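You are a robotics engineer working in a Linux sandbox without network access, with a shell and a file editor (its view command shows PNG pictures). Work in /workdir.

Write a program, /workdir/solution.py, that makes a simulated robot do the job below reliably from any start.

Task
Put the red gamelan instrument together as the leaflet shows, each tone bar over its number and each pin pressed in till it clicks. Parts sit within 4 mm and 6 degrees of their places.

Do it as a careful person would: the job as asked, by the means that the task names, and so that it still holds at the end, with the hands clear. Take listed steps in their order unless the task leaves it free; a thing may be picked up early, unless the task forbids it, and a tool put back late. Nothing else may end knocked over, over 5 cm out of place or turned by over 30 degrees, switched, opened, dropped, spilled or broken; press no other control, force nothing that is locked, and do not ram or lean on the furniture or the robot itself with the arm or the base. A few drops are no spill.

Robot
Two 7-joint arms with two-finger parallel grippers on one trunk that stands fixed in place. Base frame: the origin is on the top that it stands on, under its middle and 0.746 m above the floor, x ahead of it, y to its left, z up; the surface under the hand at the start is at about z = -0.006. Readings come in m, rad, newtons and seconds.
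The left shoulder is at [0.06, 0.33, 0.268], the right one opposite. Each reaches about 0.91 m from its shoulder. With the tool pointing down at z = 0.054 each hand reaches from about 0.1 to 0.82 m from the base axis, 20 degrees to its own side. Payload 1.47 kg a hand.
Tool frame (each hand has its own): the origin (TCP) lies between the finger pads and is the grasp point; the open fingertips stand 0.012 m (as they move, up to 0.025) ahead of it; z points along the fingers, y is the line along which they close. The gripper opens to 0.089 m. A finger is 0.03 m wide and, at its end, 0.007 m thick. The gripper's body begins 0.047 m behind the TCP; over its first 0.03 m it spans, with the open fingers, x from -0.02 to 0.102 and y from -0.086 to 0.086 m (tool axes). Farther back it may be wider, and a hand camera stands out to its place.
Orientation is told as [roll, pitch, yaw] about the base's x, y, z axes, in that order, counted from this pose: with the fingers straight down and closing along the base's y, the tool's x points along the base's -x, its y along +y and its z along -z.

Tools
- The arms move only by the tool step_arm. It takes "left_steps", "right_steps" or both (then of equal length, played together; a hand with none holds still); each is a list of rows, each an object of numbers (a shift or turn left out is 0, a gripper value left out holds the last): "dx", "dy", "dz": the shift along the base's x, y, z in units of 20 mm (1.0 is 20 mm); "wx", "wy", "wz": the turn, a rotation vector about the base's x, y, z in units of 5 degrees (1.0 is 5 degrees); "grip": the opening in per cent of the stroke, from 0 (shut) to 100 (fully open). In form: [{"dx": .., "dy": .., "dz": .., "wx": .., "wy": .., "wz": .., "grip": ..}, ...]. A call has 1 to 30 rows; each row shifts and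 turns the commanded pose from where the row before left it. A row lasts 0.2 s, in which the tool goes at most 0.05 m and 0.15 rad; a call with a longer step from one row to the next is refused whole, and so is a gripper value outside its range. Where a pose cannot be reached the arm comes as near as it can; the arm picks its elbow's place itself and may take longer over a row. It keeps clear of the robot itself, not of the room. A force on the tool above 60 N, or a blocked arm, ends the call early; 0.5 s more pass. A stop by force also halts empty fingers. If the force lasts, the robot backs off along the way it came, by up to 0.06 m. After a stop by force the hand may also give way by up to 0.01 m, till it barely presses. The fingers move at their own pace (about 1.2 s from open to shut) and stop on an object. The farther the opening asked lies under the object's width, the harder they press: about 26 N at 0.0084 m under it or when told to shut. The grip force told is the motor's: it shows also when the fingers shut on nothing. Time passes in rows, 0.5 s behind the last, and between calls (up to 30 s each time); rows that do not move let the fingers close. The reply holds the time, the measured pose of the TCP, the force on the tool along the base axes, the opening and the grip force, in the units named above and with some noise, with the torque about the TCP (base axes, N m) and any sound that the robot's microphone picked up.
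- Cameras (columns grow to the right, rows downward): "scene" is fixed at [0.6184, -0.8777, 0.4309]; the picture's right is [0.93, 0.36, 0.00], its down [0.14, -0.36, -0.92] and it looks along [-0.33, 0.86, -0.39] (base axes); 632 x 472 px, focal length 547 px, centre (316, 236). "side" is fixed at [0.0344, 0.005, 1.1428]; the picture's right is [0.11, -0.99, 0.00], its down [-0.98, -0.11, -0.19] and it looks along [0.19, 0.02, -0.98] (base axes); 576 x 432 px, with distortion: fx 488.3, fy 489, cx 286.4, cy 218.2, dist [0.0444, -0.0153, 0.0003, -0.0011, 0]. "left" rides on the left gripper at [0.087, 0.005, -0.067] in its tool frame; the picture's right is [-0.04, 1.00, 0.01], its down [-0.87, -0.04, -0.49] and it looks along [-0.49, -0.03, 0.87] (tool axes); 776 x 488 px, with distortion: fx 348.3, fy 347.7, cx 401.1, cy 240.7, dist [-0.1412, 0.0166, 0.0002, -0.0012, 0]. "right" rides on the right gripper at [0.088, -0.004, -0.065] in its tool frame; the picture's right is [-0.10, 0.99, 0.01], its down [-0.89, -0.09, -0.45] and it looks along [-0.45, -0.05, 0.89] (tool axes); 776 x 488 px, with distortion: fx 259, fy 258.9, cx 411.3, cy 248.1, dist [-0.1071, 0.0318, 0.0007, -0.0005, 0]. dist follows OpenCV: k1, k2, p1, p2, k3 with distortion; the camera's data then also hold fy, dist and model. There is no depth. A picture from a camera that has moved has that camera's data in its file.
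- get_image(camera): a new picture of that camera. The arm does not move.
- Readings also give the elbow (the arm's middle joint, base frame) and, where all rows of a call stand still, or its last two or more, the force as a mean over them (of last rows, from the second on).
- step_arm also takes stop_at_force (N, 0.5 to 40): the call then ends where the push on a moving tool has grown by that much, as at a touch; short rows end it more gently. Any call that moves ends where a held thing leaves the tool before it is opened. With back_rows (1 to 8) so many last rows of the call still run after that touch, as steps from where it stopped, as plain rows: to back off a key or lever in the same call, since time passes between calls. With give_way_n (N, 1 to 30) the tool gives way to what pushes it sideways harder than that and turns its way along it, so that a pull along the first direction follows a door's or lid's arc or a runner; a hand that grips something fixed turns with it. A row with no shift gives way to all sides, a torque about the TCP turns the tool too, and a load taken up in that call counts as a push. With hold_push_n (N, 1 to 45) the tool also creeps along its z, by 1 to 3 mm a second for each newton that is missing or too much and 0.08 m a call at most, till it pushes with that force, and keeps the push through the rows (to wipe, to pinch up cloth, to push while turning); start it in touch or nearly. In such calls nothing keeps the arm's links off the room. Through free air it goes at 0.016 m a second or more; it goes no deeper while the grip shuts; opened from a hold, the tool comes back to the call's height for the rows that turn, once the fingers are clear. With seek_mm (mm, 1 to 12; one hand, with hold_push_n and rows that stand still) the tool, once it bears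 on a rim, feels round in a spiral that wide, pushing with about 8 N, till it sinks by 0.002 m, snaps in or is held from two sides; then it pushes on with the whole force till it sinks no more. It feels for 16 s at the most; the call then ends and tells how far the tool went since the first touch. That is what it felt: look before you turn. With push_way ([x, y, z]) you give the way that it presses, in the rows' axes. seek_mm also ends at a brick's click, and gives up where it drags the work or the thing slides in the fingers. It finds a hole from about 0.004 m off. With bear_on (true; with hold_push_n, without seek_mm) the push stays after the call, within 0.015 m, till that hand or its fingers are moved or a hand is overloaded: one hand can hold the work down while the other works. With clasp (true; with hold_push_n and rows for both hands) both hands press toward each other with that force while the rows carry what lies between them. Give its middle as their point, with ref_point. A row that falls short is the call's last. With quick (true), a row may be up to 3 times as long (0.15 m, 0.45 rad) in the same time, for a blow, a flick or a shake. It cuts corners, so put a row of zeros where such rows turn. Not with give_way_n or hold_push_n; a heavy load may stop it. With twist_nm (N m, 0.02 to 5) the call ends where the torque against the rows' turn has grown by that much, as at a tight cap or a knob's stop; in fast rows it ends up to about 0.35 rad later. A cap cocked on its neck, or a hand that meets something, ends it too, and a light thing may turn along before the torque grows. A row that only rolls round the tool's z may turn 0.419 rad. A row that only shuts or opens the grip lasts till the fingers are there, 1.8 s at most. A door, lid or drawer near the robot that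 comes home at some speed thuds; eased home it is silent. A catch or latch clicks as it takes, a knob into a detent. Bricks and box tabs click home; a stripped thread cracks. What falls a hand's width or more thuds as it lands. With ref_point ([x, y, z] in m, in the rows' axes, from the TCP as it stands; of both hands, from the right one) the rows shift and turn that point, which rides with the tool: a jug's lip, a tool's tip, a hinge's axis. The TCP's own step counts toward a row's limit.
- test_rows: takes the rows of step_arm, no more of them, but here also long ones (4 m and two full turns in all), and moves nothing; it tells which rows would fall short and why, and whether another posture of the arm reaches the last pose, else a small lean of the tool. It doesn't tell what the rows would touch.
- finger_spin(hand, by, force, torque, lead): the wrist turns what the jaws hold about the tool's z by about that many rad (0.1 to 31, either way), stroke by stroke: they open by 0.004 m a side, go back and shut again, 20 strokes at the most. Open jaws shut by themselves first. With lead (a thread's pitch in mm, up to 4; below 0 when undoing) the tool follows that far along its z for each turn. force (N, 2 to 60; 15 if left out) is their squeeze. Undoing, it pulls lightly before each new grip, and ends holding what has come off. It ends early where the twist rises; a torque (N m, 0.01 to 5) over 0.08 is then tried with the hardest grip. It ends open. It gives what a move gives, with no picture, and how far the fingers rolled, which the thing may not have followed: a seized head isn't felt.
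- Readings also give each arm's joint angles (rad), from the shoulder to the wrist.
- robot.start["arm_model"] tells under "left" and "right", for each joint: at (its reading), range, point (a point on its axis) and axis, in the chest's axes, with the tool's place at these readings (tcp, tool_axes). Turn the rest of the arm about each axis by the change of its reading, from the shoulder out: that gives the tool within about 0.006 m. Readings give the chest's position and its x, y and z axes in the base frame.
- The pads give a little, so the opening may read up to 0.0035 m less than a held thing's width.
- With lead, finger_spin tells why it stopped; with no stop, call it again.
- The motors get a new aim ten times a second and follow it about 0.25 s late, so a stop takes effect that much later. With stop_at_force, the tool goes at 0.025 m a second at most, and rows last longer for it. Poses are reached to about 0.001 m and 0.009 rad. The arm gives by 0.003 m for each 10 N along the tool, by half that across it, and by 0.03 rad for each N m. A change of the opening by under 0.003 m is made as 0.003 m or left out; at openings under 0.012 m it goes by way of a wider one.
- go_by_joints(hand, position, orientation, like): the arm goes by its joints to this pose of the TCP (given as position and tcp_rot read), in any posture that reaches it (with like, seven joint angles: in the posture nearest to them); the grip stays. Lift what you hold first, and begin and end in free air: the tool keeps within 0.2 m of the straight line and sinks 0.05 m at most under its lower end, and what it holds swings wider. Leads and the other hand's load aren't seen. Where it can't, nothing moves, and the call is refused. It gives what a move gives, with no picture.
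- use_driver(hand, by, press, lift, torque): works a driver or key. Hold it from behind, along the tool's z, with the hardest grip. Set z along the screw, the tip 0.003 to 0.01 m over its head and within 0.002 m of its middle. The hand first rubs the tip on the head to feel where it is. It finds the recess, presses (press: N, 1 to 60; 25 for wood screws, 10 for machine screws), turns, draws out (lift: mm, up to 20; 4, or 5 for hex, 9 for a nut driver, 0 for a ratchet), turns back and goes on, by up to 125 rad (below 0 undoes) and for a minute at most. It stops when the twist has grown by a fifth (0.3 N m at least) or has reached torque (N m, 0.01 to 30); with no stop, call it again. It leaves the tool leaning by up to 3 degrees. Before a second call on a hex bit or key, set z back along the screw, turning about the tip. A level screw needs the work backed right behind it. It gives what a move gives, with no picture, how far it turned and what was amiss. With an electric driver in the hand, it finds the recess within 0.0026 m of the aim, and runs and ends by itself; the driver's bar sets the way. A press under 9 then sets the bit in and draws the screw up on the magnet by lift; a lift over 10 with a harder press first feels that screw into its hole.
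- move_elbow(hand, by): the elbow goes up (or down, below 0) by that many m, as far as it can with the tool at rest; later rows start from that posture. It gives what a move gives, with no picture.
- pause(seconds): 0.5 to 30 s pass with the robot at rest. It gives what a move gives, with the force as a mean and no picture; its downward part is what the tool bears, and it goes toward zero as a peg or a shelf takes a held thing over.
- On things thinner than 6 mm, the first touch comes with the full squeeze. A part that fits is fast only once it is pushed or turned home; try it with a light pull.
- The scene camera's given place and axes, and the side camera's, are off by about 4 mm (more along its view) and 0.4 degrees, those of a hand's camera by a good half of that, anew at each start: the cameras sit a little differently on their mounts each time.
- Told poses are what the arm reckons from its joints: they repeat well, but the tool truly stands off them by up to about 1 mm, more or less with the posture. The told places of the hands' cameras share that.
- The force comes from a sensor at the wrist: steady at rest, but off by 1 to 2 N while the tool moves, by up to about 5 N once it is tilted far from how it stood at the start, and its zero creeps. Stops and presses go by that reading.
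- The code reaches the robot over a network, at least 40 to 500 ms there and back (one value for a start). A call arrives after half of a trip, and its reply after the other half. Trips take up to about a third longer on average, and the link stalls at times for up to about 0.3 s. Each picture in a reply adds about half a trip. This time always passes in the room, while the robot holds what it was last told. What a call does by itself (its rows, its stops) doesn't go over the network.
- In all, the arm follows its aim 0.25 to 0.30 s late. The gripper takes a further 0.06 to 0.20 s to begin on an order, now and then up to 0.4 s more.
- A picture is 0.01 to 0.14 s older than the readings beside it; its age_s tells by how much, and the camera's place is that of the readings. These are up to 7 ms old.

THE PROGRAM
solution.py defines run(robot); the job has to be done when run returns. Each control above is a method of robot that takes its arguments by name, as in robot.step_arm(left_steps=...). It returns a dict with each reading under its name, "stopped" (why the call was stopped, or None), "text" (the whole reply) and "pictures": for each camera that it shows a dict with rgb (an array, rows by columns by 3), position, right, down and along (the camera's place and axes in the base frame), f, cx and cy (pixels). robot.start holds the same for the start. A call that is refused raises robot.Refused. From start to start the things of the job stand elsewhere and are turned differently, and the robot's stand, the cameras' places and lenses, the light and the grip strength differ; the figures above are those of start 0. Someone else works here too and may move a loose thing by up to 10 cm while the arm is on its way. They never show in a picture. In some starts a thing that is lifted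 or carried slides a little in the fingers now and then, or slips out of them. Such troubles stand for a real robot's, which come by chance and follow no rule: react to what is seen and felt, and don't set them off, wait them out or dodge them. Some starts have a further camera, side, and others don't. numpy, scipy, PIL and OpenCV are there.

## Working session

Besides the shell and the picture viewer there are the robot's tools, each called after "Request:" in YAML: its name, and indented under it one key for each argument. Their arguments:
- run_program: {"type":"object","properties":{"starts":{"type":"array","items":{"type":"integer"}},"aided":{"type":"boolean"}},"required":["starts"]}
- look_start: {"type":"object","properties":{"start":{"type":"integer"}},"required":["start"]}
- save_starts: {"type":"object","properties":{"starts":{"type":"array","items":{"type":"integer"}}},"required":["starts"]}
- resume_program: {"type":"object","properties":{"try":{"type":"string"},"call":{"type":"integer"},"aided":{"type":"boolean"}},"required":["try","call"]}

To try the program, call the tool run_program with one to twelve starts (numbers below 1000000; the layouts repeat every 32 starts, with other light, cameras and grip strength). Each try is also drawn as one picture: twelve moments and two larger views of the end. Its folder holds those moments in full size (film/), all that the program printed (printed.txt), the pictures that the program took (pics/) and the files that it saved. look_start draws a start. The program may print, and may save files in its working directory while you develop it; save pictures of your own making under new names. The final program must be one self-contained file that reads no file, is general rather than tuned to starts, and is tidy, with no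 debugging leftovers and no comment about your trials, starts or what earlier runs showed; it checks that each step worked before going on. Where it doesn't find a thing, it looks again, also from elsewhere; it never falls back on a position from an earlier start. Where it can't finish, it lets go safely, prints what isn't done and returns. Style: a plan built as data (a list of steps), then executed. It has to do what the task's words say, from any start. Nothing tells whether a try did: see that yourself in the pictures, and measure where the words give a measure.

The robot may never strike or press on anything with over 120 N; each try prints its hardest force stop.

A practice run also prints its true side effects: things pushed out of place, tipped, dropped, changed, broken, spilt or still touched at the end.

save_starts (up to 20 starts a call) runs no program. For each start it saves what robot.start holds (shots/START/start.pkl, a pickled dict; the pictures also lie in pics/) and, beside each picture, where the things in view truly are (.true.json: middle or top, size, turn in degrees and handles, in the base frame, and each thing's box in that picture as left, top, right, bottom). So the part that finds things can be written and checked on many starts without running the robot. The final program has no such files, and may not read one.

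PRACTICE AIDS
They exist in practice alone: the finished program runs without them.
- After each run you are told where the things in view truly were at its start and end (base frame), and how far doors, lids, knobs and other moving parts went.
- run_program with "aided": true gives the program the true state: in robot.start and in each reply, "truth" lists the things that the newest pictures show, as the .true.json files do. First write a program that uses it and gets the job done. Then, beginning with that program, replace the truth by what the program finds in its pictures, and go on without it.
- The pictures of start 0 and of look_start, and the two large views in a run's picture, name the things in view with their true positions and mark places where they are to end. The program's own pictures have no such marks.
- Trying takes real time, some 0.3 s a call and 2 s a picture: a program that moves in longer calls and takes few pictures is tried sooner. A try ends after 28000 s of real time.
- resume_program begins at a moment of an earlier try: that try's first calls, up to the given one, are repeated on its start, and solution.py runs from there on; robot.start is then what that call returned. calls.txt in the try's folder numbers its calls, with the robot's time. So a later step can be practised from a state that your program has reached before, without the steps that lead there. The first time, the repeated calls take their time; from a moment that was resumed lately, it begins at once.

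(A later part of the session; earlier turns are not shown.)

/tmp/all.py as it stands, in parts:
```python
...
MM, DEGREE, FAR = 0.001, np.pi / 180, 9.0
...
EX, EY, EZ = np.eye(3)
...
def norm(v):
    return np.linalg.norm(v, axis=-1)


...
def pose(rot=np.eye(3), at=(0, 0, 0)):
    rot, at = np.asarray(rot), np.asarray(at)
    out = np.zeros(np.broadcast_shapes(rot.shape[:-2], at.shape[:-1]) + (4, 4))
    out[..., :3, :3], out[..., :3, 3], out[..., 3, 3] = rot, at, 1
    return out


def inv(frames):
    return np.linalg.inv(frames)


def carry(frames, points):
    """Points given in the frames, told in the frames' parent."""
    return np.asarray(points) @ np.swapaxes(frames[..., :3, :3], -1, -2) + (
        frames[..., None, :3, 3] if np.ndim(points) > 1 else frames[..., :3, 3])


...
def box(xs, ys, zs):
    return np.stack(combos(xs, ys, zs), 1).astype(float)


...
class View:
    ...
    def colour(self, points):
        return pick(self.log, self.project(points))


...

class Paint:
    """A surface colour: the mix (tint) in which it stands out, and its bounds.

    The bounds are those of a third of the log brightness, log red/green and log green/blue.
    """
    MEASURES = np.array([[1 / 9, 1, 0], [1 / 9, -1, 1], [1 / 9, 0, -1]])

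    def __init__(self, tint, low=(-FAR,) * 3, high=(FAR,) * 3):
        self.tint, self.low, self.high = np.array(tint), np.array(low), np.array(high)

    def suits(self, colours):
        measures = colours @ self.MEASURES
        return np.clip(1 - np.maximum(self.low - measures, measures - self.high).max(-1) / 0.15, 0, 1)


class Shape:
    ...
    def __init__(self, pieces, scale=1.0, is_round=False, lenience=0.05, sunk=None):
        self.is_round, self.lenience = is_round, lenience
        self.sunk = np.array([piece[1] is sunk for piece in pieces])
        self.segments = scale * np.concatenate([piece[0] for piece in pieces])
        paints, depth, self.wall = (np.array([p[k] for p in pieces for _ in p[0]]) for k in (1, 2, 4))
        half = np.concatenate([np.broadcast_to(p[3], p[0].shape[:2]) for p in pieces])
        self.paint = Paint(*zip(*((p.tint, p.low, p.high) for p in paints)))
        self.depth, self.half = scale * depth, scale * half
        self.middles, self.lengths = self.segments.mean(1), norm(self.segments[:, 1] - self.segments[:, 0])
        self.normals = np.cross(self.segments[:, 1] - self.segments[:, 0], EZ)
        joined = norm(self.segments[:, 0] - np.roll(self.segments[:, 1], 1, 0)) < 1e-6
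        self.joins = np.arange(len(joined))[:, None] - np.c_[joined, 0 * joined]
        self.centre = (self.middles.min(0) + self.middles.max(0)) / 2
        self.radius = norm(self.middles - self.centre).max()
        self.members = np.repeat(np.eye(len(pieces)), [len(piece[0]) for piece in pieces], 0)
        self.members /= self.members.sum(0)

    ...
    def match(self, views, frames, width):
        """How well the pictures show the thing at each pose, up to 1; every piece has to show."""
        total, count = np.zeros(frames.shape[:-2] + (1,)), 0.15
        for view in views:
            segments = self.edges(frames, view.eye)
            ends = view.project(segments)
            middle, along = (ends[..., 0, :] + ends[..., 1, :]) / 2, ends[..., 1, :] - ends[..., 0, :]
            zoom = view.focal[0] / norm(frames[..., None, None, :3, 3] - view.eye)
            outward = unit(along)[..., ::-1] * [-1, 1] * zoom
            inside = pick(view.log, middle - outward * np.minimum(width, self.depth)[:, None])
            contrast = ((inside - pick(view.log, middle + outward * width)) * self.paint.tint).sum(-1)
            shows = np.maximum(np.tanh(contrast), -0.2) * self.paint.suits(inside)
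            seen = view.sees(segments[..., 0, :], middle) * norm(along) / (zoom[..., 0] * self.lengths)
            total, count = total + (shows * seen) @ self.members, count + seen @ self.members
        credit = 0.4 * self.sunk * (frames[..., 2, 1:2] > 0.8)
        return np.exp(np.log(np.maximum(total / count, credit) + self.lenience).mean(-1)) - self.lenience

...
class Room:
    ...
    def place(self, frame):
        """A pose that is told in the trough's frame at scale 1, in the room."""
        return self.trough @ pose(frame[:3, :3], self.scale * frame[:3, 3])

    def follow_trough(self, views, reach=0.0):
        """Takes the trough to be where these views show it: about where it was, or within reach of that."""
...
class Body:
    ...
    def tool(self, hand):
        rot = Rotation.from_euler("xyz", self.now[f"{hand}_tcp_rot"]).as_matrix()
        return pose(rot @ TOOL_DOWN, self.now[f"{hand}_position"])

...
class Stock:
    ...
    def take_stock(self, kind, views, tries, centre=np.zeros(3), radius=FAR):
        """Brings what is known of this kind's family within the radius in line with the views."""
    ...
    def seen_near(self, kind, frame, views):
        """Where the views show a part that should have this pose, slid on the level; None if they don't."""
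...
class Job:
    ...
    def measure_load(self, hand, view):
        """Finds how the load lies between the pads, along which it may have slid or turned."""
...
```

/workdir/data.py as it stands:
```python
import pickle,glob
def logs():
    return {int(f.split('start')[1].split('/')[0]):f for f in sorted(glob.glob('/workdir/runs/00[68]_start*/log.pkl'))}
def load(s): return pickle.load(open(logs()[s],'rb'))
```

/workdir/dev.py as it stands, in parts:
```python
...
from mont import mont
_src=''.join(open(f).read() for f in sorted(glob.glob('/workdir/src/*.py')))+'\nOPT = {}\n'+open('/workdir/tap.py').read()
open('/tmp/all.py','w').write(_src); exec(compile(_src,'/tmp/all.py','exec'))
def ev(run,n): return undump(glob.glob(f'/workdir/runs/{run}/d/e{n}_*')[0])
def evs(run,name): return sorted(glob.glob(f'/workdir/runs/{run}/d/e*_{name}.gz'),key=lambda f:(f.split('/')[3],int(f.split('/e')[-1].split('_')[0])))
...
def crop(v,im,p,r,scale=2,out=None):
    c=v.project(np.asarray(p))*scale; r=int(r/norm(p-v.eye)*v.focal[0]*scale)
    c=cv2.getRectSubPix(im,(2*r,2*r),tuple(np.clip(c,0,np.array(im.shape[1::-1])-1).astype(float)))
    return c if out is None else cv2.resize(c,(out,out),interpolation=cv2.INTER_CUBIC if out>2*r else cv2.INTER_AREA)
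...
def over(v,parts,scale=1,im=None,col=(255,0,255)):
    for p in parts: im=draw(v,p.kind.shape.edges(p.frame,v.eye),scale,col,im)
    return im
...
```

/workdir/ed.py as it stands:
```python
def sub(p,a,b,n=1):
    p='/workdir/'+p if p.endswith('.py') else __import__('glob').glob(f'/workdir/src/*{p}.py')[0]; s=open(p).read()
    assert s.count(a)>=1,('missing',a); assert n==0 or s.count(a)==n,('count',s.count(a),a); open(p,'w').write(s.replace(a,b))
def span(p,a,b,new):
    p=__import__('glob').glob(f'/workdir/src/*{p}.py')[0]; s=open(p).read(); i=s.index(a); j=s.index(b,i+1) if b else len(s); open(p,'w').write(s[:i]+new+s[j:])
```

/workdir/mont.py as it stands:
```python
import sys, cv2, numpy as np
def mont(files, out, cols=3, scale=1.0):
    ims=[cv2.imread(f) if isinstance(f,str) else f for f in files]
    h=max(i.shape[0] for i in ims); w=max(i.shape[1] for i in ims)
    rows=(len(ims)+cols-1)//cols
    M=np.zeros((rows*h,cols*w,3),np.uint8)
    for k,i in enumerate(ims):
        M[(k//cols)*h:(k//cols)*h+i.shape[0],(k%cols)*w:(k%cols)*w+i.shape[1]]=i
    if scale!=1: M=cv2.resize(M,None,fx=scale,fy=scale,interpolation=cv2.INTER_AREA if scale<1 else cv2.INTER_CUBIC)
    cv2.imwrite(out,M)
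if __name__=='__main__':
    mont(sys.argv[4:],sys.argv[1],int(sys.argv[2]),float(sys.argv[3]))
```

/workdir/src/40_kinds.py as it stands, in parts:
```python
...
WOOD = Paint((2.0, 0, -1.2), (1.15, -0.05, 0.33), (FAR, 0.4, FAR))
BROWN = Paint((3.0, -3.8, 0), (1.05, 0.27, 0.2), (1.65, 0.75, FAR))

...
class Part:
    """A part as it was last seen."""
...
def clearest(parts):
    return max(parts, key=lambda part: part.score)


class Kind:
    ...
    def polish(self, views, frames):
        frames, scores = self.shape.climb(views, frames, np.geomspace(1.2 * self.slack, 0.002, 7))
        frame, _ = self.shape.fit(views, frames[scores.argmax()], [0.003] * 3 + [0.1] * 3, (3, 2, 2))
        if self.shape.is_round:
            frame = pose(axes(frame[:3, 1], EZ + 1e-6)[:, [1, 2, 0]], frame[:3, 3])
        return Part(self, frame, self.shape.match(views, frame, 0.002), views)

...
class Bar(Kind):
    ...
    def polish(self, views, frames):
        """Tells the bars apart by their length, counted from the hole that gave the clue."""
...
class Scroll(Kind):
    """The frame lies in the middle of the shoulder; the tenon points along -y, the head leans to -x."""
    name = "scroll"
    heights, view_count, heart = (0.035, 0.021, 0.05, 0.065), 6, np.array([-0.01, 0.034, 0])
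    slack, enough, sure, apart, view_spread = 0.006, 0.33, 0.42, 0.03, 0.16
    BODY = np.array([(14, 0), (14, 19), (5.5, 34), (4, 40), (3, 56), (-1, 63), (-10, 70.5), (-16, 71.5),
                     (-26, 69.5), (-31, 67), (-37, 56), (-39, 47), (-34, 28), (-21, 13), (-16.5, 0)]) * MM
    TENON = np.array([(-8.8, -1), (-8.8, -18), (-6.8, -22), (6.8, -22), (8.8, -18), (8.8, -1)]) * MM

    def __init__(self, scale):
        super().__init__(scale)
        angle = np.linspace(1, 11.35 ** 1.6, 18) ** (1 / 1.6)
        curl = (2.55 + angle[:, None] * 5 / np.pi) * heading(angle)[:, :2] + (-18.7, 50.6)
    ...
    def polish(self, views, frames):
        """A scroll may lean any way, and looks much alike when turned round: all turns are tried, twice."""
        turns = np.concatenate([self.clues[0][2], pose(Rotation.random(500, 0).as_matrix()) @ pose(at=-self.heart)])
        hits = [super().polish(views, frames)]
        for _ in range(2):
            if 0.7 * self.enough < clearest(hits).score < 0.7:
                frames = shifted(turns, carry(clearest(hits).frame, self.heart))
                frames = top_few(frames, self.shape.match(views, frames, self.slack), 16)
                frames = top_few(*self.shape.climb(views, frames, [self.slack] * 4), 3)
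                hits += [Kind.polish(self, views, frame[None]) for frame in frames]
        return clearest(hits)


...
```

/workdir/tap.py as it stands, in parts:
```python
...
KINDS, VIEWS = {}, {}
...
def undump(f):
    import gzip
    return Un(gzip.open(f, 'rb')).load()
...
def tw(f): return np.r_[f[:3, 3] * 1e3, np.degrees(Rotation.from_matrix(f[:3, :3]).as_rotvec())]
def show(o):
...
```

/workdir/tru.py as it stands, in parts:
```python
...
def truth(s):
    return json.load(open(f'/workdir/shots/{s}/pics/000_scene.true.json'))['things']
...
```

View /workdir/v/a.png

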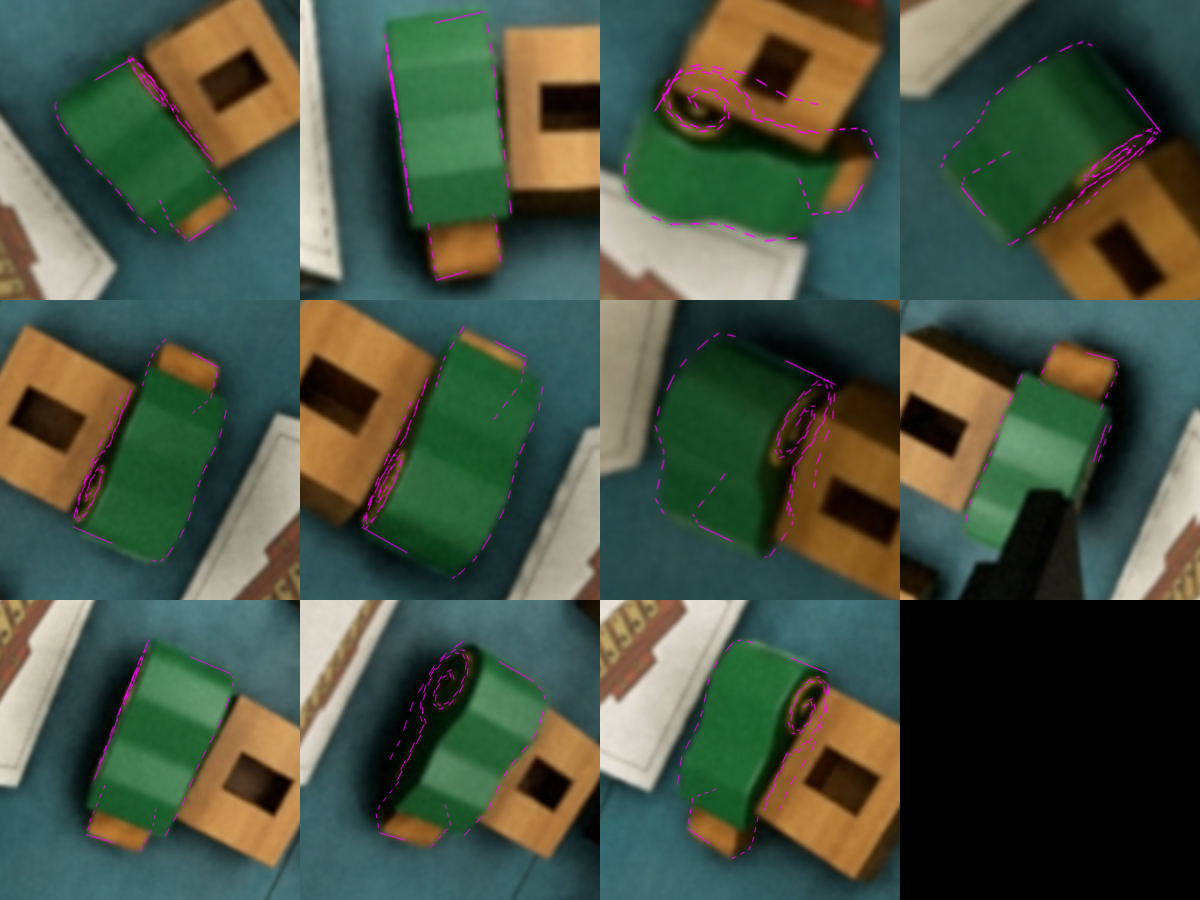

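```bash
cd /workdir && ./py exp/pk.py 016_start22:8 21 25 29; cp v/a.png v/b.png; cat exp/ml2.py
```

```text
016_start22:8 <scroll [  16.888 -132.878   16.762] 0.55> true [(array([  16., -133.,   17.]), -101.0)] table -2.5 sc 0.965 axis [-0.989  0.146 -0.   ] lean 30.0 tcp [  67.604 -128.628   28.185]
21 <scroll [381.87  388.889  16.762] 0.70> true [(array([382., 389.,  17.]), 172.0)] table -2.5 sc 0.965 axis [ 0.105  0.995 -0.   ] lean 20.0 tcp [388.949 345.451  36.717]
25 <scroll [382.058 388.79   16.762] 0.70> true [(array([382., 389.,  17.]), 172.0)] table -2.5 sc 0.965 axis [ 0.105  0.995 -0.   ] lean 0.0 tcp [388.68  341.011  39.929]
29 <scroll [381.799 388.736  16.762] 0.74> true [(array([382., 389.,  17.]), 172.0)] table -2.5 sc 0.965 axis [ 0.105  0.994 -0.   ] lean 20.0 tcp [388.984 346.607  40.346]
from dev import *
np.set_printoptions(precision=1)
E=[]
for run in sys.argv[1:]:
  for f in evs(run,'measure_load'):
    c=undump(f); job=c['job']; h,v=c['args'][:2]; v=v[0] if isinstance(v,list) else v; load=job.body.loads[h]; VIEWS.clear() if len(VIEWS)>60 else 0
    if not isinstance(load.kind,Bar): continue
    T=job.body.tool(h); t=min(c['truth'],key=lambda t:norm(t['centre']-carry(T,load.centre))); tc=carry(inv(T),np.array(t['centre'])); a=(tc-load.centre)*1e3; f0=load.frame
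    job.measure_load(h,v); b=(tc-load.centre)*1e3; E.append(np.r_[a,b]); tilt=np.degrees(np.arccos(abs((T@load.frame)[2,2])))
    if max(np.abs(a).max(),np.abs(b).max())>1.8 or tilt>2: print(f[14:-16],a,b,'tilt',t.get('tilt'),f'{tilt:.1f} lean {np.degrees(lean(T)):.0f} score {load.kind.shape.match([v],T@load.frame,.002):.2f}')
E=np.array(E); print(len(E),np.median(E,0),np.median(np.abs(E),0))
```

View /workdir/v/b.png

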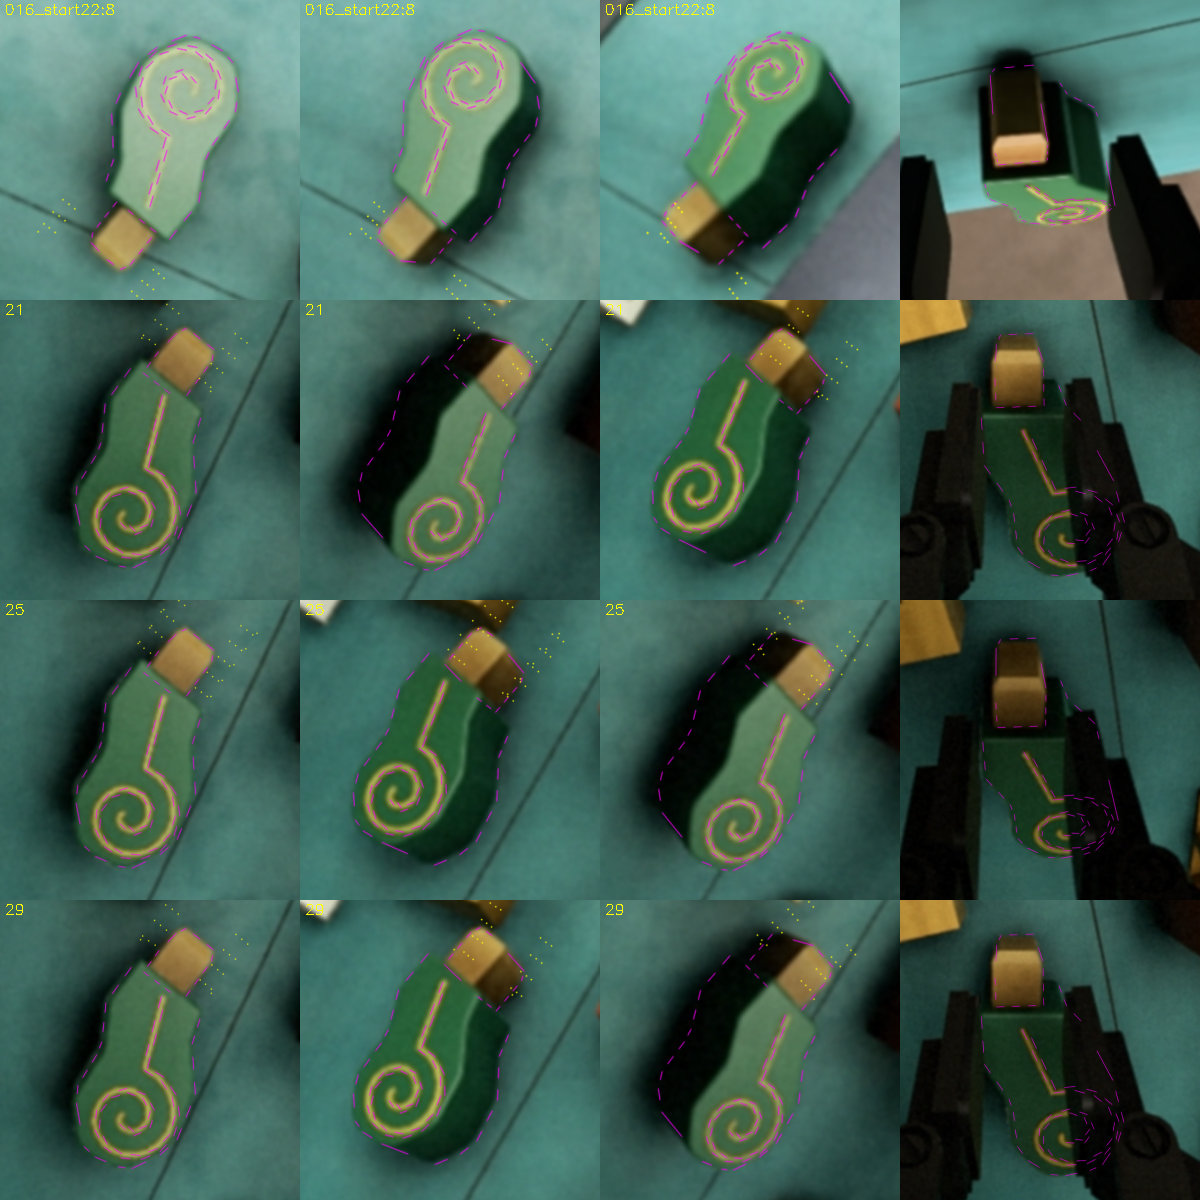

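```bash
cd /workdir && cat > /tmp/x.py <<'E'
from dev import *
ims=[]
for r in ('016_start15','016_start22','016_start26','016_start30'):
    c=undump(evs(r,'measure_load')[0]); job=c['job']; h,v=c['args']; load=job.body.loads[h]; T=job.body.tool(h); p=Part(load.kind,T@load.frame)
    t=min(c['truth'],key=lambda t:norm(t['centre']-p.centre)); a=(t['centre']-p.centre)@T[:3,:3]
    job.measure_load(h,v); q=Part(load.kind,T@load.frame); print(r,a*1e3,(t['centre']-q.centre)@T[:3,:3]*1e3,load.frame[0,1],t['tilt'],np.degrees(q.frame[2,1]))
    im=over(v,[q],3,over(v,[p],3),(0,255,255)); ims.append(crop(v,im,p.centre+0.02*T[:3,0],0.09,3,500))
    c=undump(evs(r,'choose')[-1]); p=c['args'][0]; t=min(c['truth'],key=lambda t:norm(t['centre']-p.centre)); print('   seen',(t['centre']-p.centre)@p.frame[:3,:3]*1e3)
mont(ims,'v/a.png',4,0.8)
E
./py /tmp/x.py;  ./lg 016_start22 173 182
```

```text
016_start15 [ 0.97   0.032 -0.314] [ 1.991 -0.218  0.464] 0.9980794764633658 0 -3.949468474651549
   seen [-0.663  0.399 -0.04 ]
016_start22 [ 1.    -0.048 -0.703] [-3.052 -0.114  0.82 ] 0.9998120593116033 1 1.224668986741411
   seen [-0.507 -0.295  0.277]
016_start26 [1.085 0.659 0.471] [0.443 0.432 1.267] 0.9999486922791716 1 0.40794249814382505
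   seen [-0.27  -0.074 -1.18 ]
016_start30 [-0.444 -0.477  1.144] [-2.131 -0.383  1.936] 0.9999717880325785 0 0.20119365426866367
   seen [-0.038  0.221 -0.415]
[173 346s] r go p [171.2 95. 178.8] F [0. 0.6 -0.8] w 13.1
[174 351s] r st [0.9 -0.3 -98. ] sf=6.0 p [172. 94.9 80.5] F [-0.3 1. -0.8] w 13.1
[175 351s] HELD mallet [1.2 -0. -0.7] tilt 1
[175 351s] measure_load e40 right -> [4. 0.1 -1.8 0. 1.2 0. ] (0.1s)
[175 351s] follow_trough -> [-1.4 0.6 -0.2 0. 0. -0.1] (0.0s)
[176 354s] r st [0.3 5.2 -14.6] sf=4.0 p [171.5 99.8 66. ] F [0.1 0.6 -1. ] w 13.1
[177 355s] r st [0.8 0.3 -13.1] sf=4.0 p [172.3 99.6 53.3] F [-0.5 0.6 -0.6] w 13.1
[178 357s] r st [0. 0.5 -10.9] sf=4 p [172.4 100. 50. ] F [-0.2 0.6 -0.2] w 13.1 TOUCH
[179 358s] r st [0 0 0] p [172.3 100.1 50. ] F [-0.2 0.7 -0.6] w 22.9
[180 360s] r st [-0.1 -0.9 35. ] sf=20 p [172.4 99.2 85.4] F [0.1 0.7 -1.2] w 22.9
[181 362s] r st [0. 0. 91.4] p [172.3 99. 176.7] F [-0.3 1.1 -0.6] w 22.9
[182 362s] follow_trough -> [0.2 -0. 0.1 0. 0. 0. ] (0.0s)
[182 362s] seen_near mallet -> [-0.4 -3.9 0. -0. 0. 0. ] (0.1s)
[182 362s] sits e41 lay the mallet in its cradles -> True (0.1s)
```

View /workdir/v/a.png

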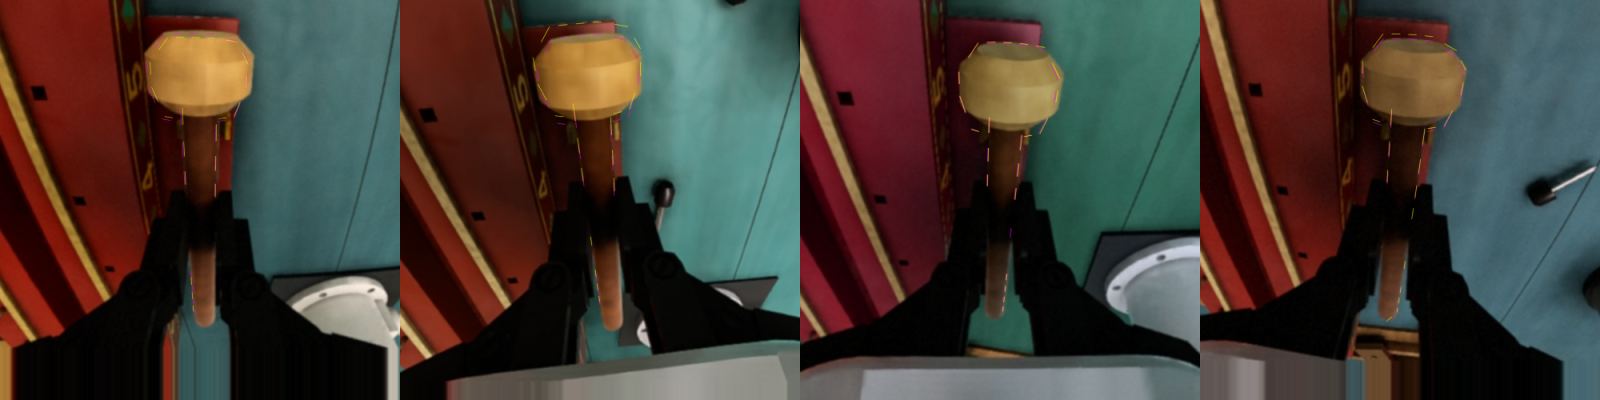

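```bash
cd /workdir && grep -c heard runs/016_*/log.txt; for s in 30 15 26 22; do grep -B2 "stop_at_f=10" runs/016_start$s/log.txt | sed 's/   \. / /; s/\[ */[/g; s/  */ /g' | cut -c1-130; done
```

```text
runs/016_start15/log.txt:0
runs/016_start22/log.txt:0
runs/016_start26/log.txt:0
runs/016_start30/log.txt:0
[57 129s] r st [1.8 0.1 -13.6] stop_at_f=4.0 p [345.1 110.5 137.4] F [-0.3 -0.1 -0.5] w 38.1
[58 131s] r st [-0.4 -0. -12.8] stop_at_f=4.0 p [344. 110.5 124.5] F [-0.2 0.5 -0.4] w 38.1
[59 133s] r st [0.7 -0. -17.9] stop_at_f=10 p [344.8 111.5 112.2] F [-2.7 -2.2 8.6] w 38.1
--
[111 225s] r st [-2.9 -0.7 -13.3] stop_at_f=4.0 p [362.9 -335.3 137.3] F [-0.3 0.1 -0.6] w 38.1
[112 226s] r st [-0. -0.4 -12.8] stop_at_f=4.0 p [364.3 -336.2 125.7] F [2.1 0.7 0.7] w 38.1
[113 229s] r st [-1.4 0.5 -19.3] stop_at_f=10 p [364.2 -336.8 112. ] F [4.3 -1.5 -0.4] w 38.1 TOUCH
[70 175s] l st [-0.4 -0.5 -13. ] stop_at_f=4.0 p [309.4 346.1 142.1] F [0.2 -0.4 -0.8] w 38.8
[71 177s] l st [0.3 -0.3 -13.3] stop_at_f=4.0 p [309.9 345.3 128.6] F [0.6 2.6 0. ] w 38.8
[72 180s] l st [-0.2 0.5 -18.2] stop_at_f=10 p [309.8 346.4 116.5] F [0. 2.3 0.6] w 38.8 TOUCH
--
[202 444s] r st [0.7 0.4 -13.5] stop_at_f=4.0 p [313.5 -107. 141.1] F [0.8 -0.1 -0.4] w 38.8
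[203 446s] r st [0.2 -0.1 -12.9] stop_at_f=4.0 p [314.1 -106.9 128.4] F [0.9 0.1 -0.2] w 38.8
[204 448s] r st [-0.4 -0.2 -18.5] stop_at_f=10 p [314.9 -106.6 118.3] F [0.3 -0.9 0.7] w 38.8 TOUCH
[70 150s] l st [0.4 -0.2 -13.1] stop_at_f=4.0 p [338.9 393.8 137.9] F [-0.2 -0.1 -0.6] w 38.0
[71 152s] l st [-0.3 -0.3 -12.9] stop_at_f=4.0 p [338.9 392.9 125.9] F [2.8 0.2 0. ] w 37.5
[72 154s] l st [-0.3 0.6 -18.5] stop_at_f=10 p [339. 393.5 113. ] F [0.4 -0.3 0.8] w 37.5 TOUCH
--
[111 223s] r st [0.5 0.1 -12.1] stop_at_f=4.0 p [317. -44.1 137.6] F [-0.3 -0.2 -1.1] w 37.5
[112 225s] r st [-0.1 0.2 -13. ] stop_at_f=4.0 p [316.8 -44.5 124.9] F [-0.3 0.1 -1.1] w 37.5
[113 227s] r st [0.1 0.6 -17.9] stop_at_f=10 p [317. -43.6 112.1] F [-1.1 0. -0.2] w 37.5 TOUCH
[82 180s] l st [-0.3 0.5 -12.9] stop_at_f=4.0 p [253.8 343.1 140.1] F [-0.1 0. -0.1] w 38.9
[83 182s] l st [0. -0.1 -13.1] stop_at_f=4.0 p [254. 343.6 127.8] F [2.4 0.1 0.6] w 38.9
[84 184s] l st [-0.2 -0.6 -19. ] stop_at_f=10 p [254. 343.6 115. ] F [-0.3 2.4 0.2] w 38.3 TOUCH
--
[146 300s] r st [-0. -0.5 -12.2] stop_at_f=4.0 p [296.9 -115. 143.3] F [-0.4 1. -0.4] w 38.3
[147 302s] r st [0.2 0.4 -13.3] stop_at_f=4.0 p [297.2 -114.6 130.2] F [-0.2 1.1 -0.9] w 38.3
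[148 304s] r st [-0.1 -0. -18.4] stop_at_f=10 p [297.3 -114. 118.8] F [-0.5 1. 0.3] w 38.3 TOUCH
```

```bash
cd /workdir && cat > /tmp/x.py <<'E'
from dev import *
ims=[]
def pieces(sh,views,F):
    M=sh.members; S=sh.sunk; o=[]
    for i in range(len(S)): sh.members=M[:,i:i+1]; sh.sunk=S[i:i+1]; o.append(sh.match(views,F,0.002))
    sh.members=M; sh.sunk=S; return np.array(o)
for r in ('016_start15','016_start26'):
    c=undump(evs(r,'sits')[-1]); job=c['job']; st,views=c['args']; job.room.follow_trough(views); k=st.kind; F=job.room.place(st.seat)
    t=min(c['truth'],key=lambda t:norm(t['centre']-F[:3,3])); p=k.polish(views,F[None]); print(r,carry(inv(F),np.array(t['centre']))*1e3,tw(inv(F)@p.frame),p.score,pieces(k.shape,views,F))
    for d in (-8,-5,-3,0,3,5,8):
        s=job.stock.seen_near(k,F@pose(at=d*MM*EY),views); print(d,None if s is None else round(tw(inv(F)@s)[1],1),end='; ')
    print()
    for v in views:
        ims.append(crop(v,over(v,[Part(k,F)],3),F[:3,3],0.11,3,520))
        print([ (v.colour(carry(F,box([x],np.linspace(-.02,.03,9),[z]))).mean(0)@Paint.MEASURES).round(2) for x,z in ((0,0),(.011,0),(-.011,0))])
mont(ims,'v/a.png',3)
E
./py /tmp/x.py
```

```text
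016_start15 [0.668 0.627 0.597] [ 0.627  0.501  0.93   0.217 -0.    -0.092] 0.41538510093137554 [0.402 0.281 0.533 0.407]
-8 0.8; -5 0.9; -3 -0.4; 0 0.6; 3 1.4; 5 2.2; 8 0.9; 
[array([1.45, 0.59, 0.31]), array([ 1.57, -0.26,  0.02]), array([1.04, 0.73, 0.05])]
[array([1.57, 0.5 , 0.25]), array([1.52, 0.61, 0.09]), array([1.42, 0.65, 0.07])]
[array([1.66, 0.45, 0.22]), array([1.27, 1.11, 0.15]), array([1.33, 1.13, 0.07])]
016_start26 [-0.282  0.382  0.399] [ 2.942  0.797 -5.667  6.135  0.111  2.065] 0.378167816216789 [0.308 0.117 0.595 0.5  ]
-8 0.4; -5 0.7; -3 None; 0 0.2; 3 1.2; 5 0.3; 8 0.6; 
[array([1.34, 0.45, 0.41]), array([ 1.49, -0.38,  0.19]), array([ 0.94,  0.36, -0.01])]
[array([1.49, 0.38, 0.36]), array([ 1.45,  0.62, -0.02]), array([ 1.33,  0.66, -0.02])]
[array([1.46, 0.41, 0.39]), array([ 1.24,  0.91, -0.06]), array([ 1.24,  0.95, -0.05])]
```

View /workdir/v/a.png

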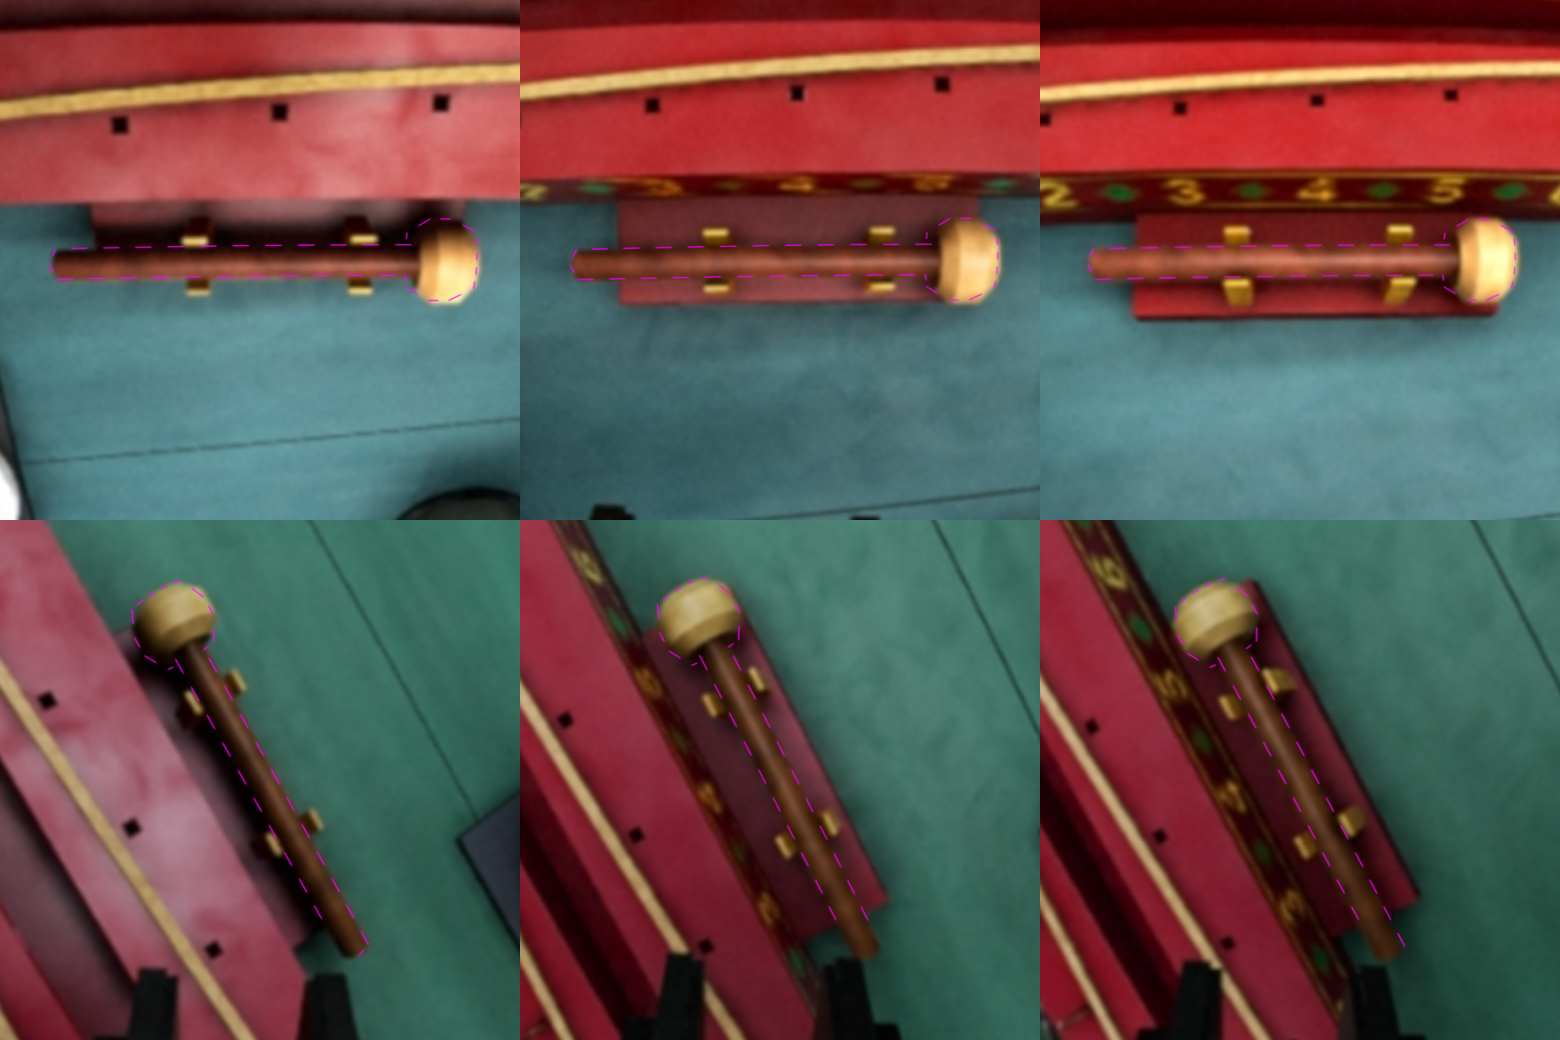

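```bash
cd /workdir && cat > /tmp/e.py <<'E'
from ed import *
sub('shape','''    The bounds are those of a third of the log brightness, log red/green and log green/blue.
''','''    The bounds are those of a third of the log brightness, log red/green and log green/blue.
    A middling paint has more of its tint than some backgrounds, and less than others.
''') if 0 else None
sub('view','''class Paint:''','''class Paint:''') if 0 else None
import glob
f=[f for f in glob.glob('/workdir/src/*.py') if 'class Paint' in open(f).read()][0][9:]
sub(f,'''log red/green and log green/blue.
''','''log red/green and log green/blue.
    A middling paint has more of its tint than some backgrounds, and less than others.
''')
sub(f,'''high=(FAR,) * 3):
        self.tint, self.low, self.high = np.array(tint), np.array(low), np.array(high)''','''high=(FAR,) * 3, middling=False):
        self.tint, self.low, self.high, self.middling = map(np.array, (tint, low, high, middling))''')
sub('shape','(p.tint, p.low, p.high) for','(p.tint, p.low, p.high, p.middling) for')
sub('shape','np.maximum(np.tanh(contrast), -0.2)','np.maximum(np.tanh(np.where(self.paint.middling, np.abs(contrast), contrast)), -0.2)')
sub('kinds','BROWN = Paint((3.0, -3.8, 0), (1.05, 0.27, 0.2), (1.65, 0.75, FAR))','BROWN = Paint((3.0, -4.8, 1.4), (1.05, 0.27, 0.2), (1.65, 0.75, FAR), middling=True)')
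sub('kinds','slack, enough, sure, apart, view_spread = 0.006, 0.33, 0.42','slack, enough, sure, apart, view_spread = 0.006, 0.23, 0.42')
sub('kinds','if 0.7 * self.enough < clearest(hits).score','if self.enough < clearest(hits).score')
E
PYTHONPATH=. python3 /tmp/e.py; cat > /tmp/x.py <<'E'
from dev import *
for r in ('016_start15','016_start26'):
    c=undump(evs(r,'sits')[-1]); job=c['job']; st,views=c['args']; job.room.follow_trough(views); k=st.kind; F=job.room.place(st.seat)
    for d in (-8,-5,-3,0,3,5,8):
        s=job.stock.seen_near(k,F@pose(at=d*MM*EY),views); p=k.polish(views,(F@pose(at=d*MM*EY))[None]); print(d,None if s is None else round(tw(inv(F)@s)[1],1),round(tw(inv(F)@p.frame)[1],1),end='; ')
    print([(show(p),tw(inv(F)@p.frame).round(1)) for p in job.stock.take_stock(k,views,4,F[:3,3],0.07)])
for r in ('016_start15','016_start26','016_start22','016_start30','015_start0','015_start12','013_start2','013_start9'):
  for e in (3,4):
    c=ev(r,e); t=time.time(); o=c['job'].stock.take_stock(*c['args']); print(r[4:],' '.join('%.2f%s'%(p.score,'' if min(norm(t['centre']-p.centre) for t in __import__('tru').truth(int(r.split('start')[1])))<0.01 else '?') for p in o),'(%.0fs)'%(time.time()-t),end=' | ')
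  print(); VIEWS.clear()
E
./py /tmp/x.py
```

```text
-8 0.9 0.5; -5 1.2 0.5; -3 None 0.5; 0 0.6 0.5; 3 1.4 0.5; 5 2.3 0.5; 8 1.0 0.6; [('<mallet [205.996 124.967  30.893] 0.60>', array([ 0.7,  0.4,  1.5, -0. ,  0. , -0.1]))]
-8 0.3 -0.2; -5 0.4 -0.2; -3 None -0.2; 0 0.2 -0.2; 3 1.2 -0.3; 5 None -0.2; 8 0.4 -0.3; [('<mallet [226.365 187.403  29.044] 0.65>', array([ 0.4, -0.2,  1.4, -0. ,  0. , -0.4]))]
start15 0.72 (6s) | start15 0.64 (4s) | 
start26 0.69 0.37? 0.28? (10s) | start26 0.68 (3s) | 
start22 0.64 0.56 (14s) | start22 0.78 (3s) | 
start30 0.58 0.51 (15s) | start30 0.53 (3s) | 
start0 0.68 0.54 (12s) | start0 0.54 (3s) | 
start12 0.78 0.77 (3s) | start12 0.67 (3s) | Traceback (most recent call last):
  File "/tmp/x.py", line 9, in <module>
    c=ev(r,e); t=time.time(); o=c['job'].stock.take_stock(*c['args']); print(r[4:],' '.join('%.2f%s'%(p.score,'' if min(norm(t['centre']-p.centre) for t in __import__('tru').truth(int(r.split('start')[1])))<0.01 else '?') for p in o),'(%.0fs)'%(time.time()-t),end=' | ')
                                ~~~~~~~~~~~~~~~~~~~~~~~~~^^^^^^^^^^^^
  File "/tmp/all.py", line 1271, in take_stock
    others = [Part(part.kind, part.frame) for part in self.loose + self.room.seated if part.kind in kind.family]
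                                                                   ^^^^^^^^^^^^^^^^
  File "/tmp/all.py", line 889, in seated
    return [Part(step.kind, self.place(step.seat)) for step in self.fitted.values()]
                                                               ^^^^^^^^^^^
AttributeError: 'Room' object has no attribute 'fitted'
```

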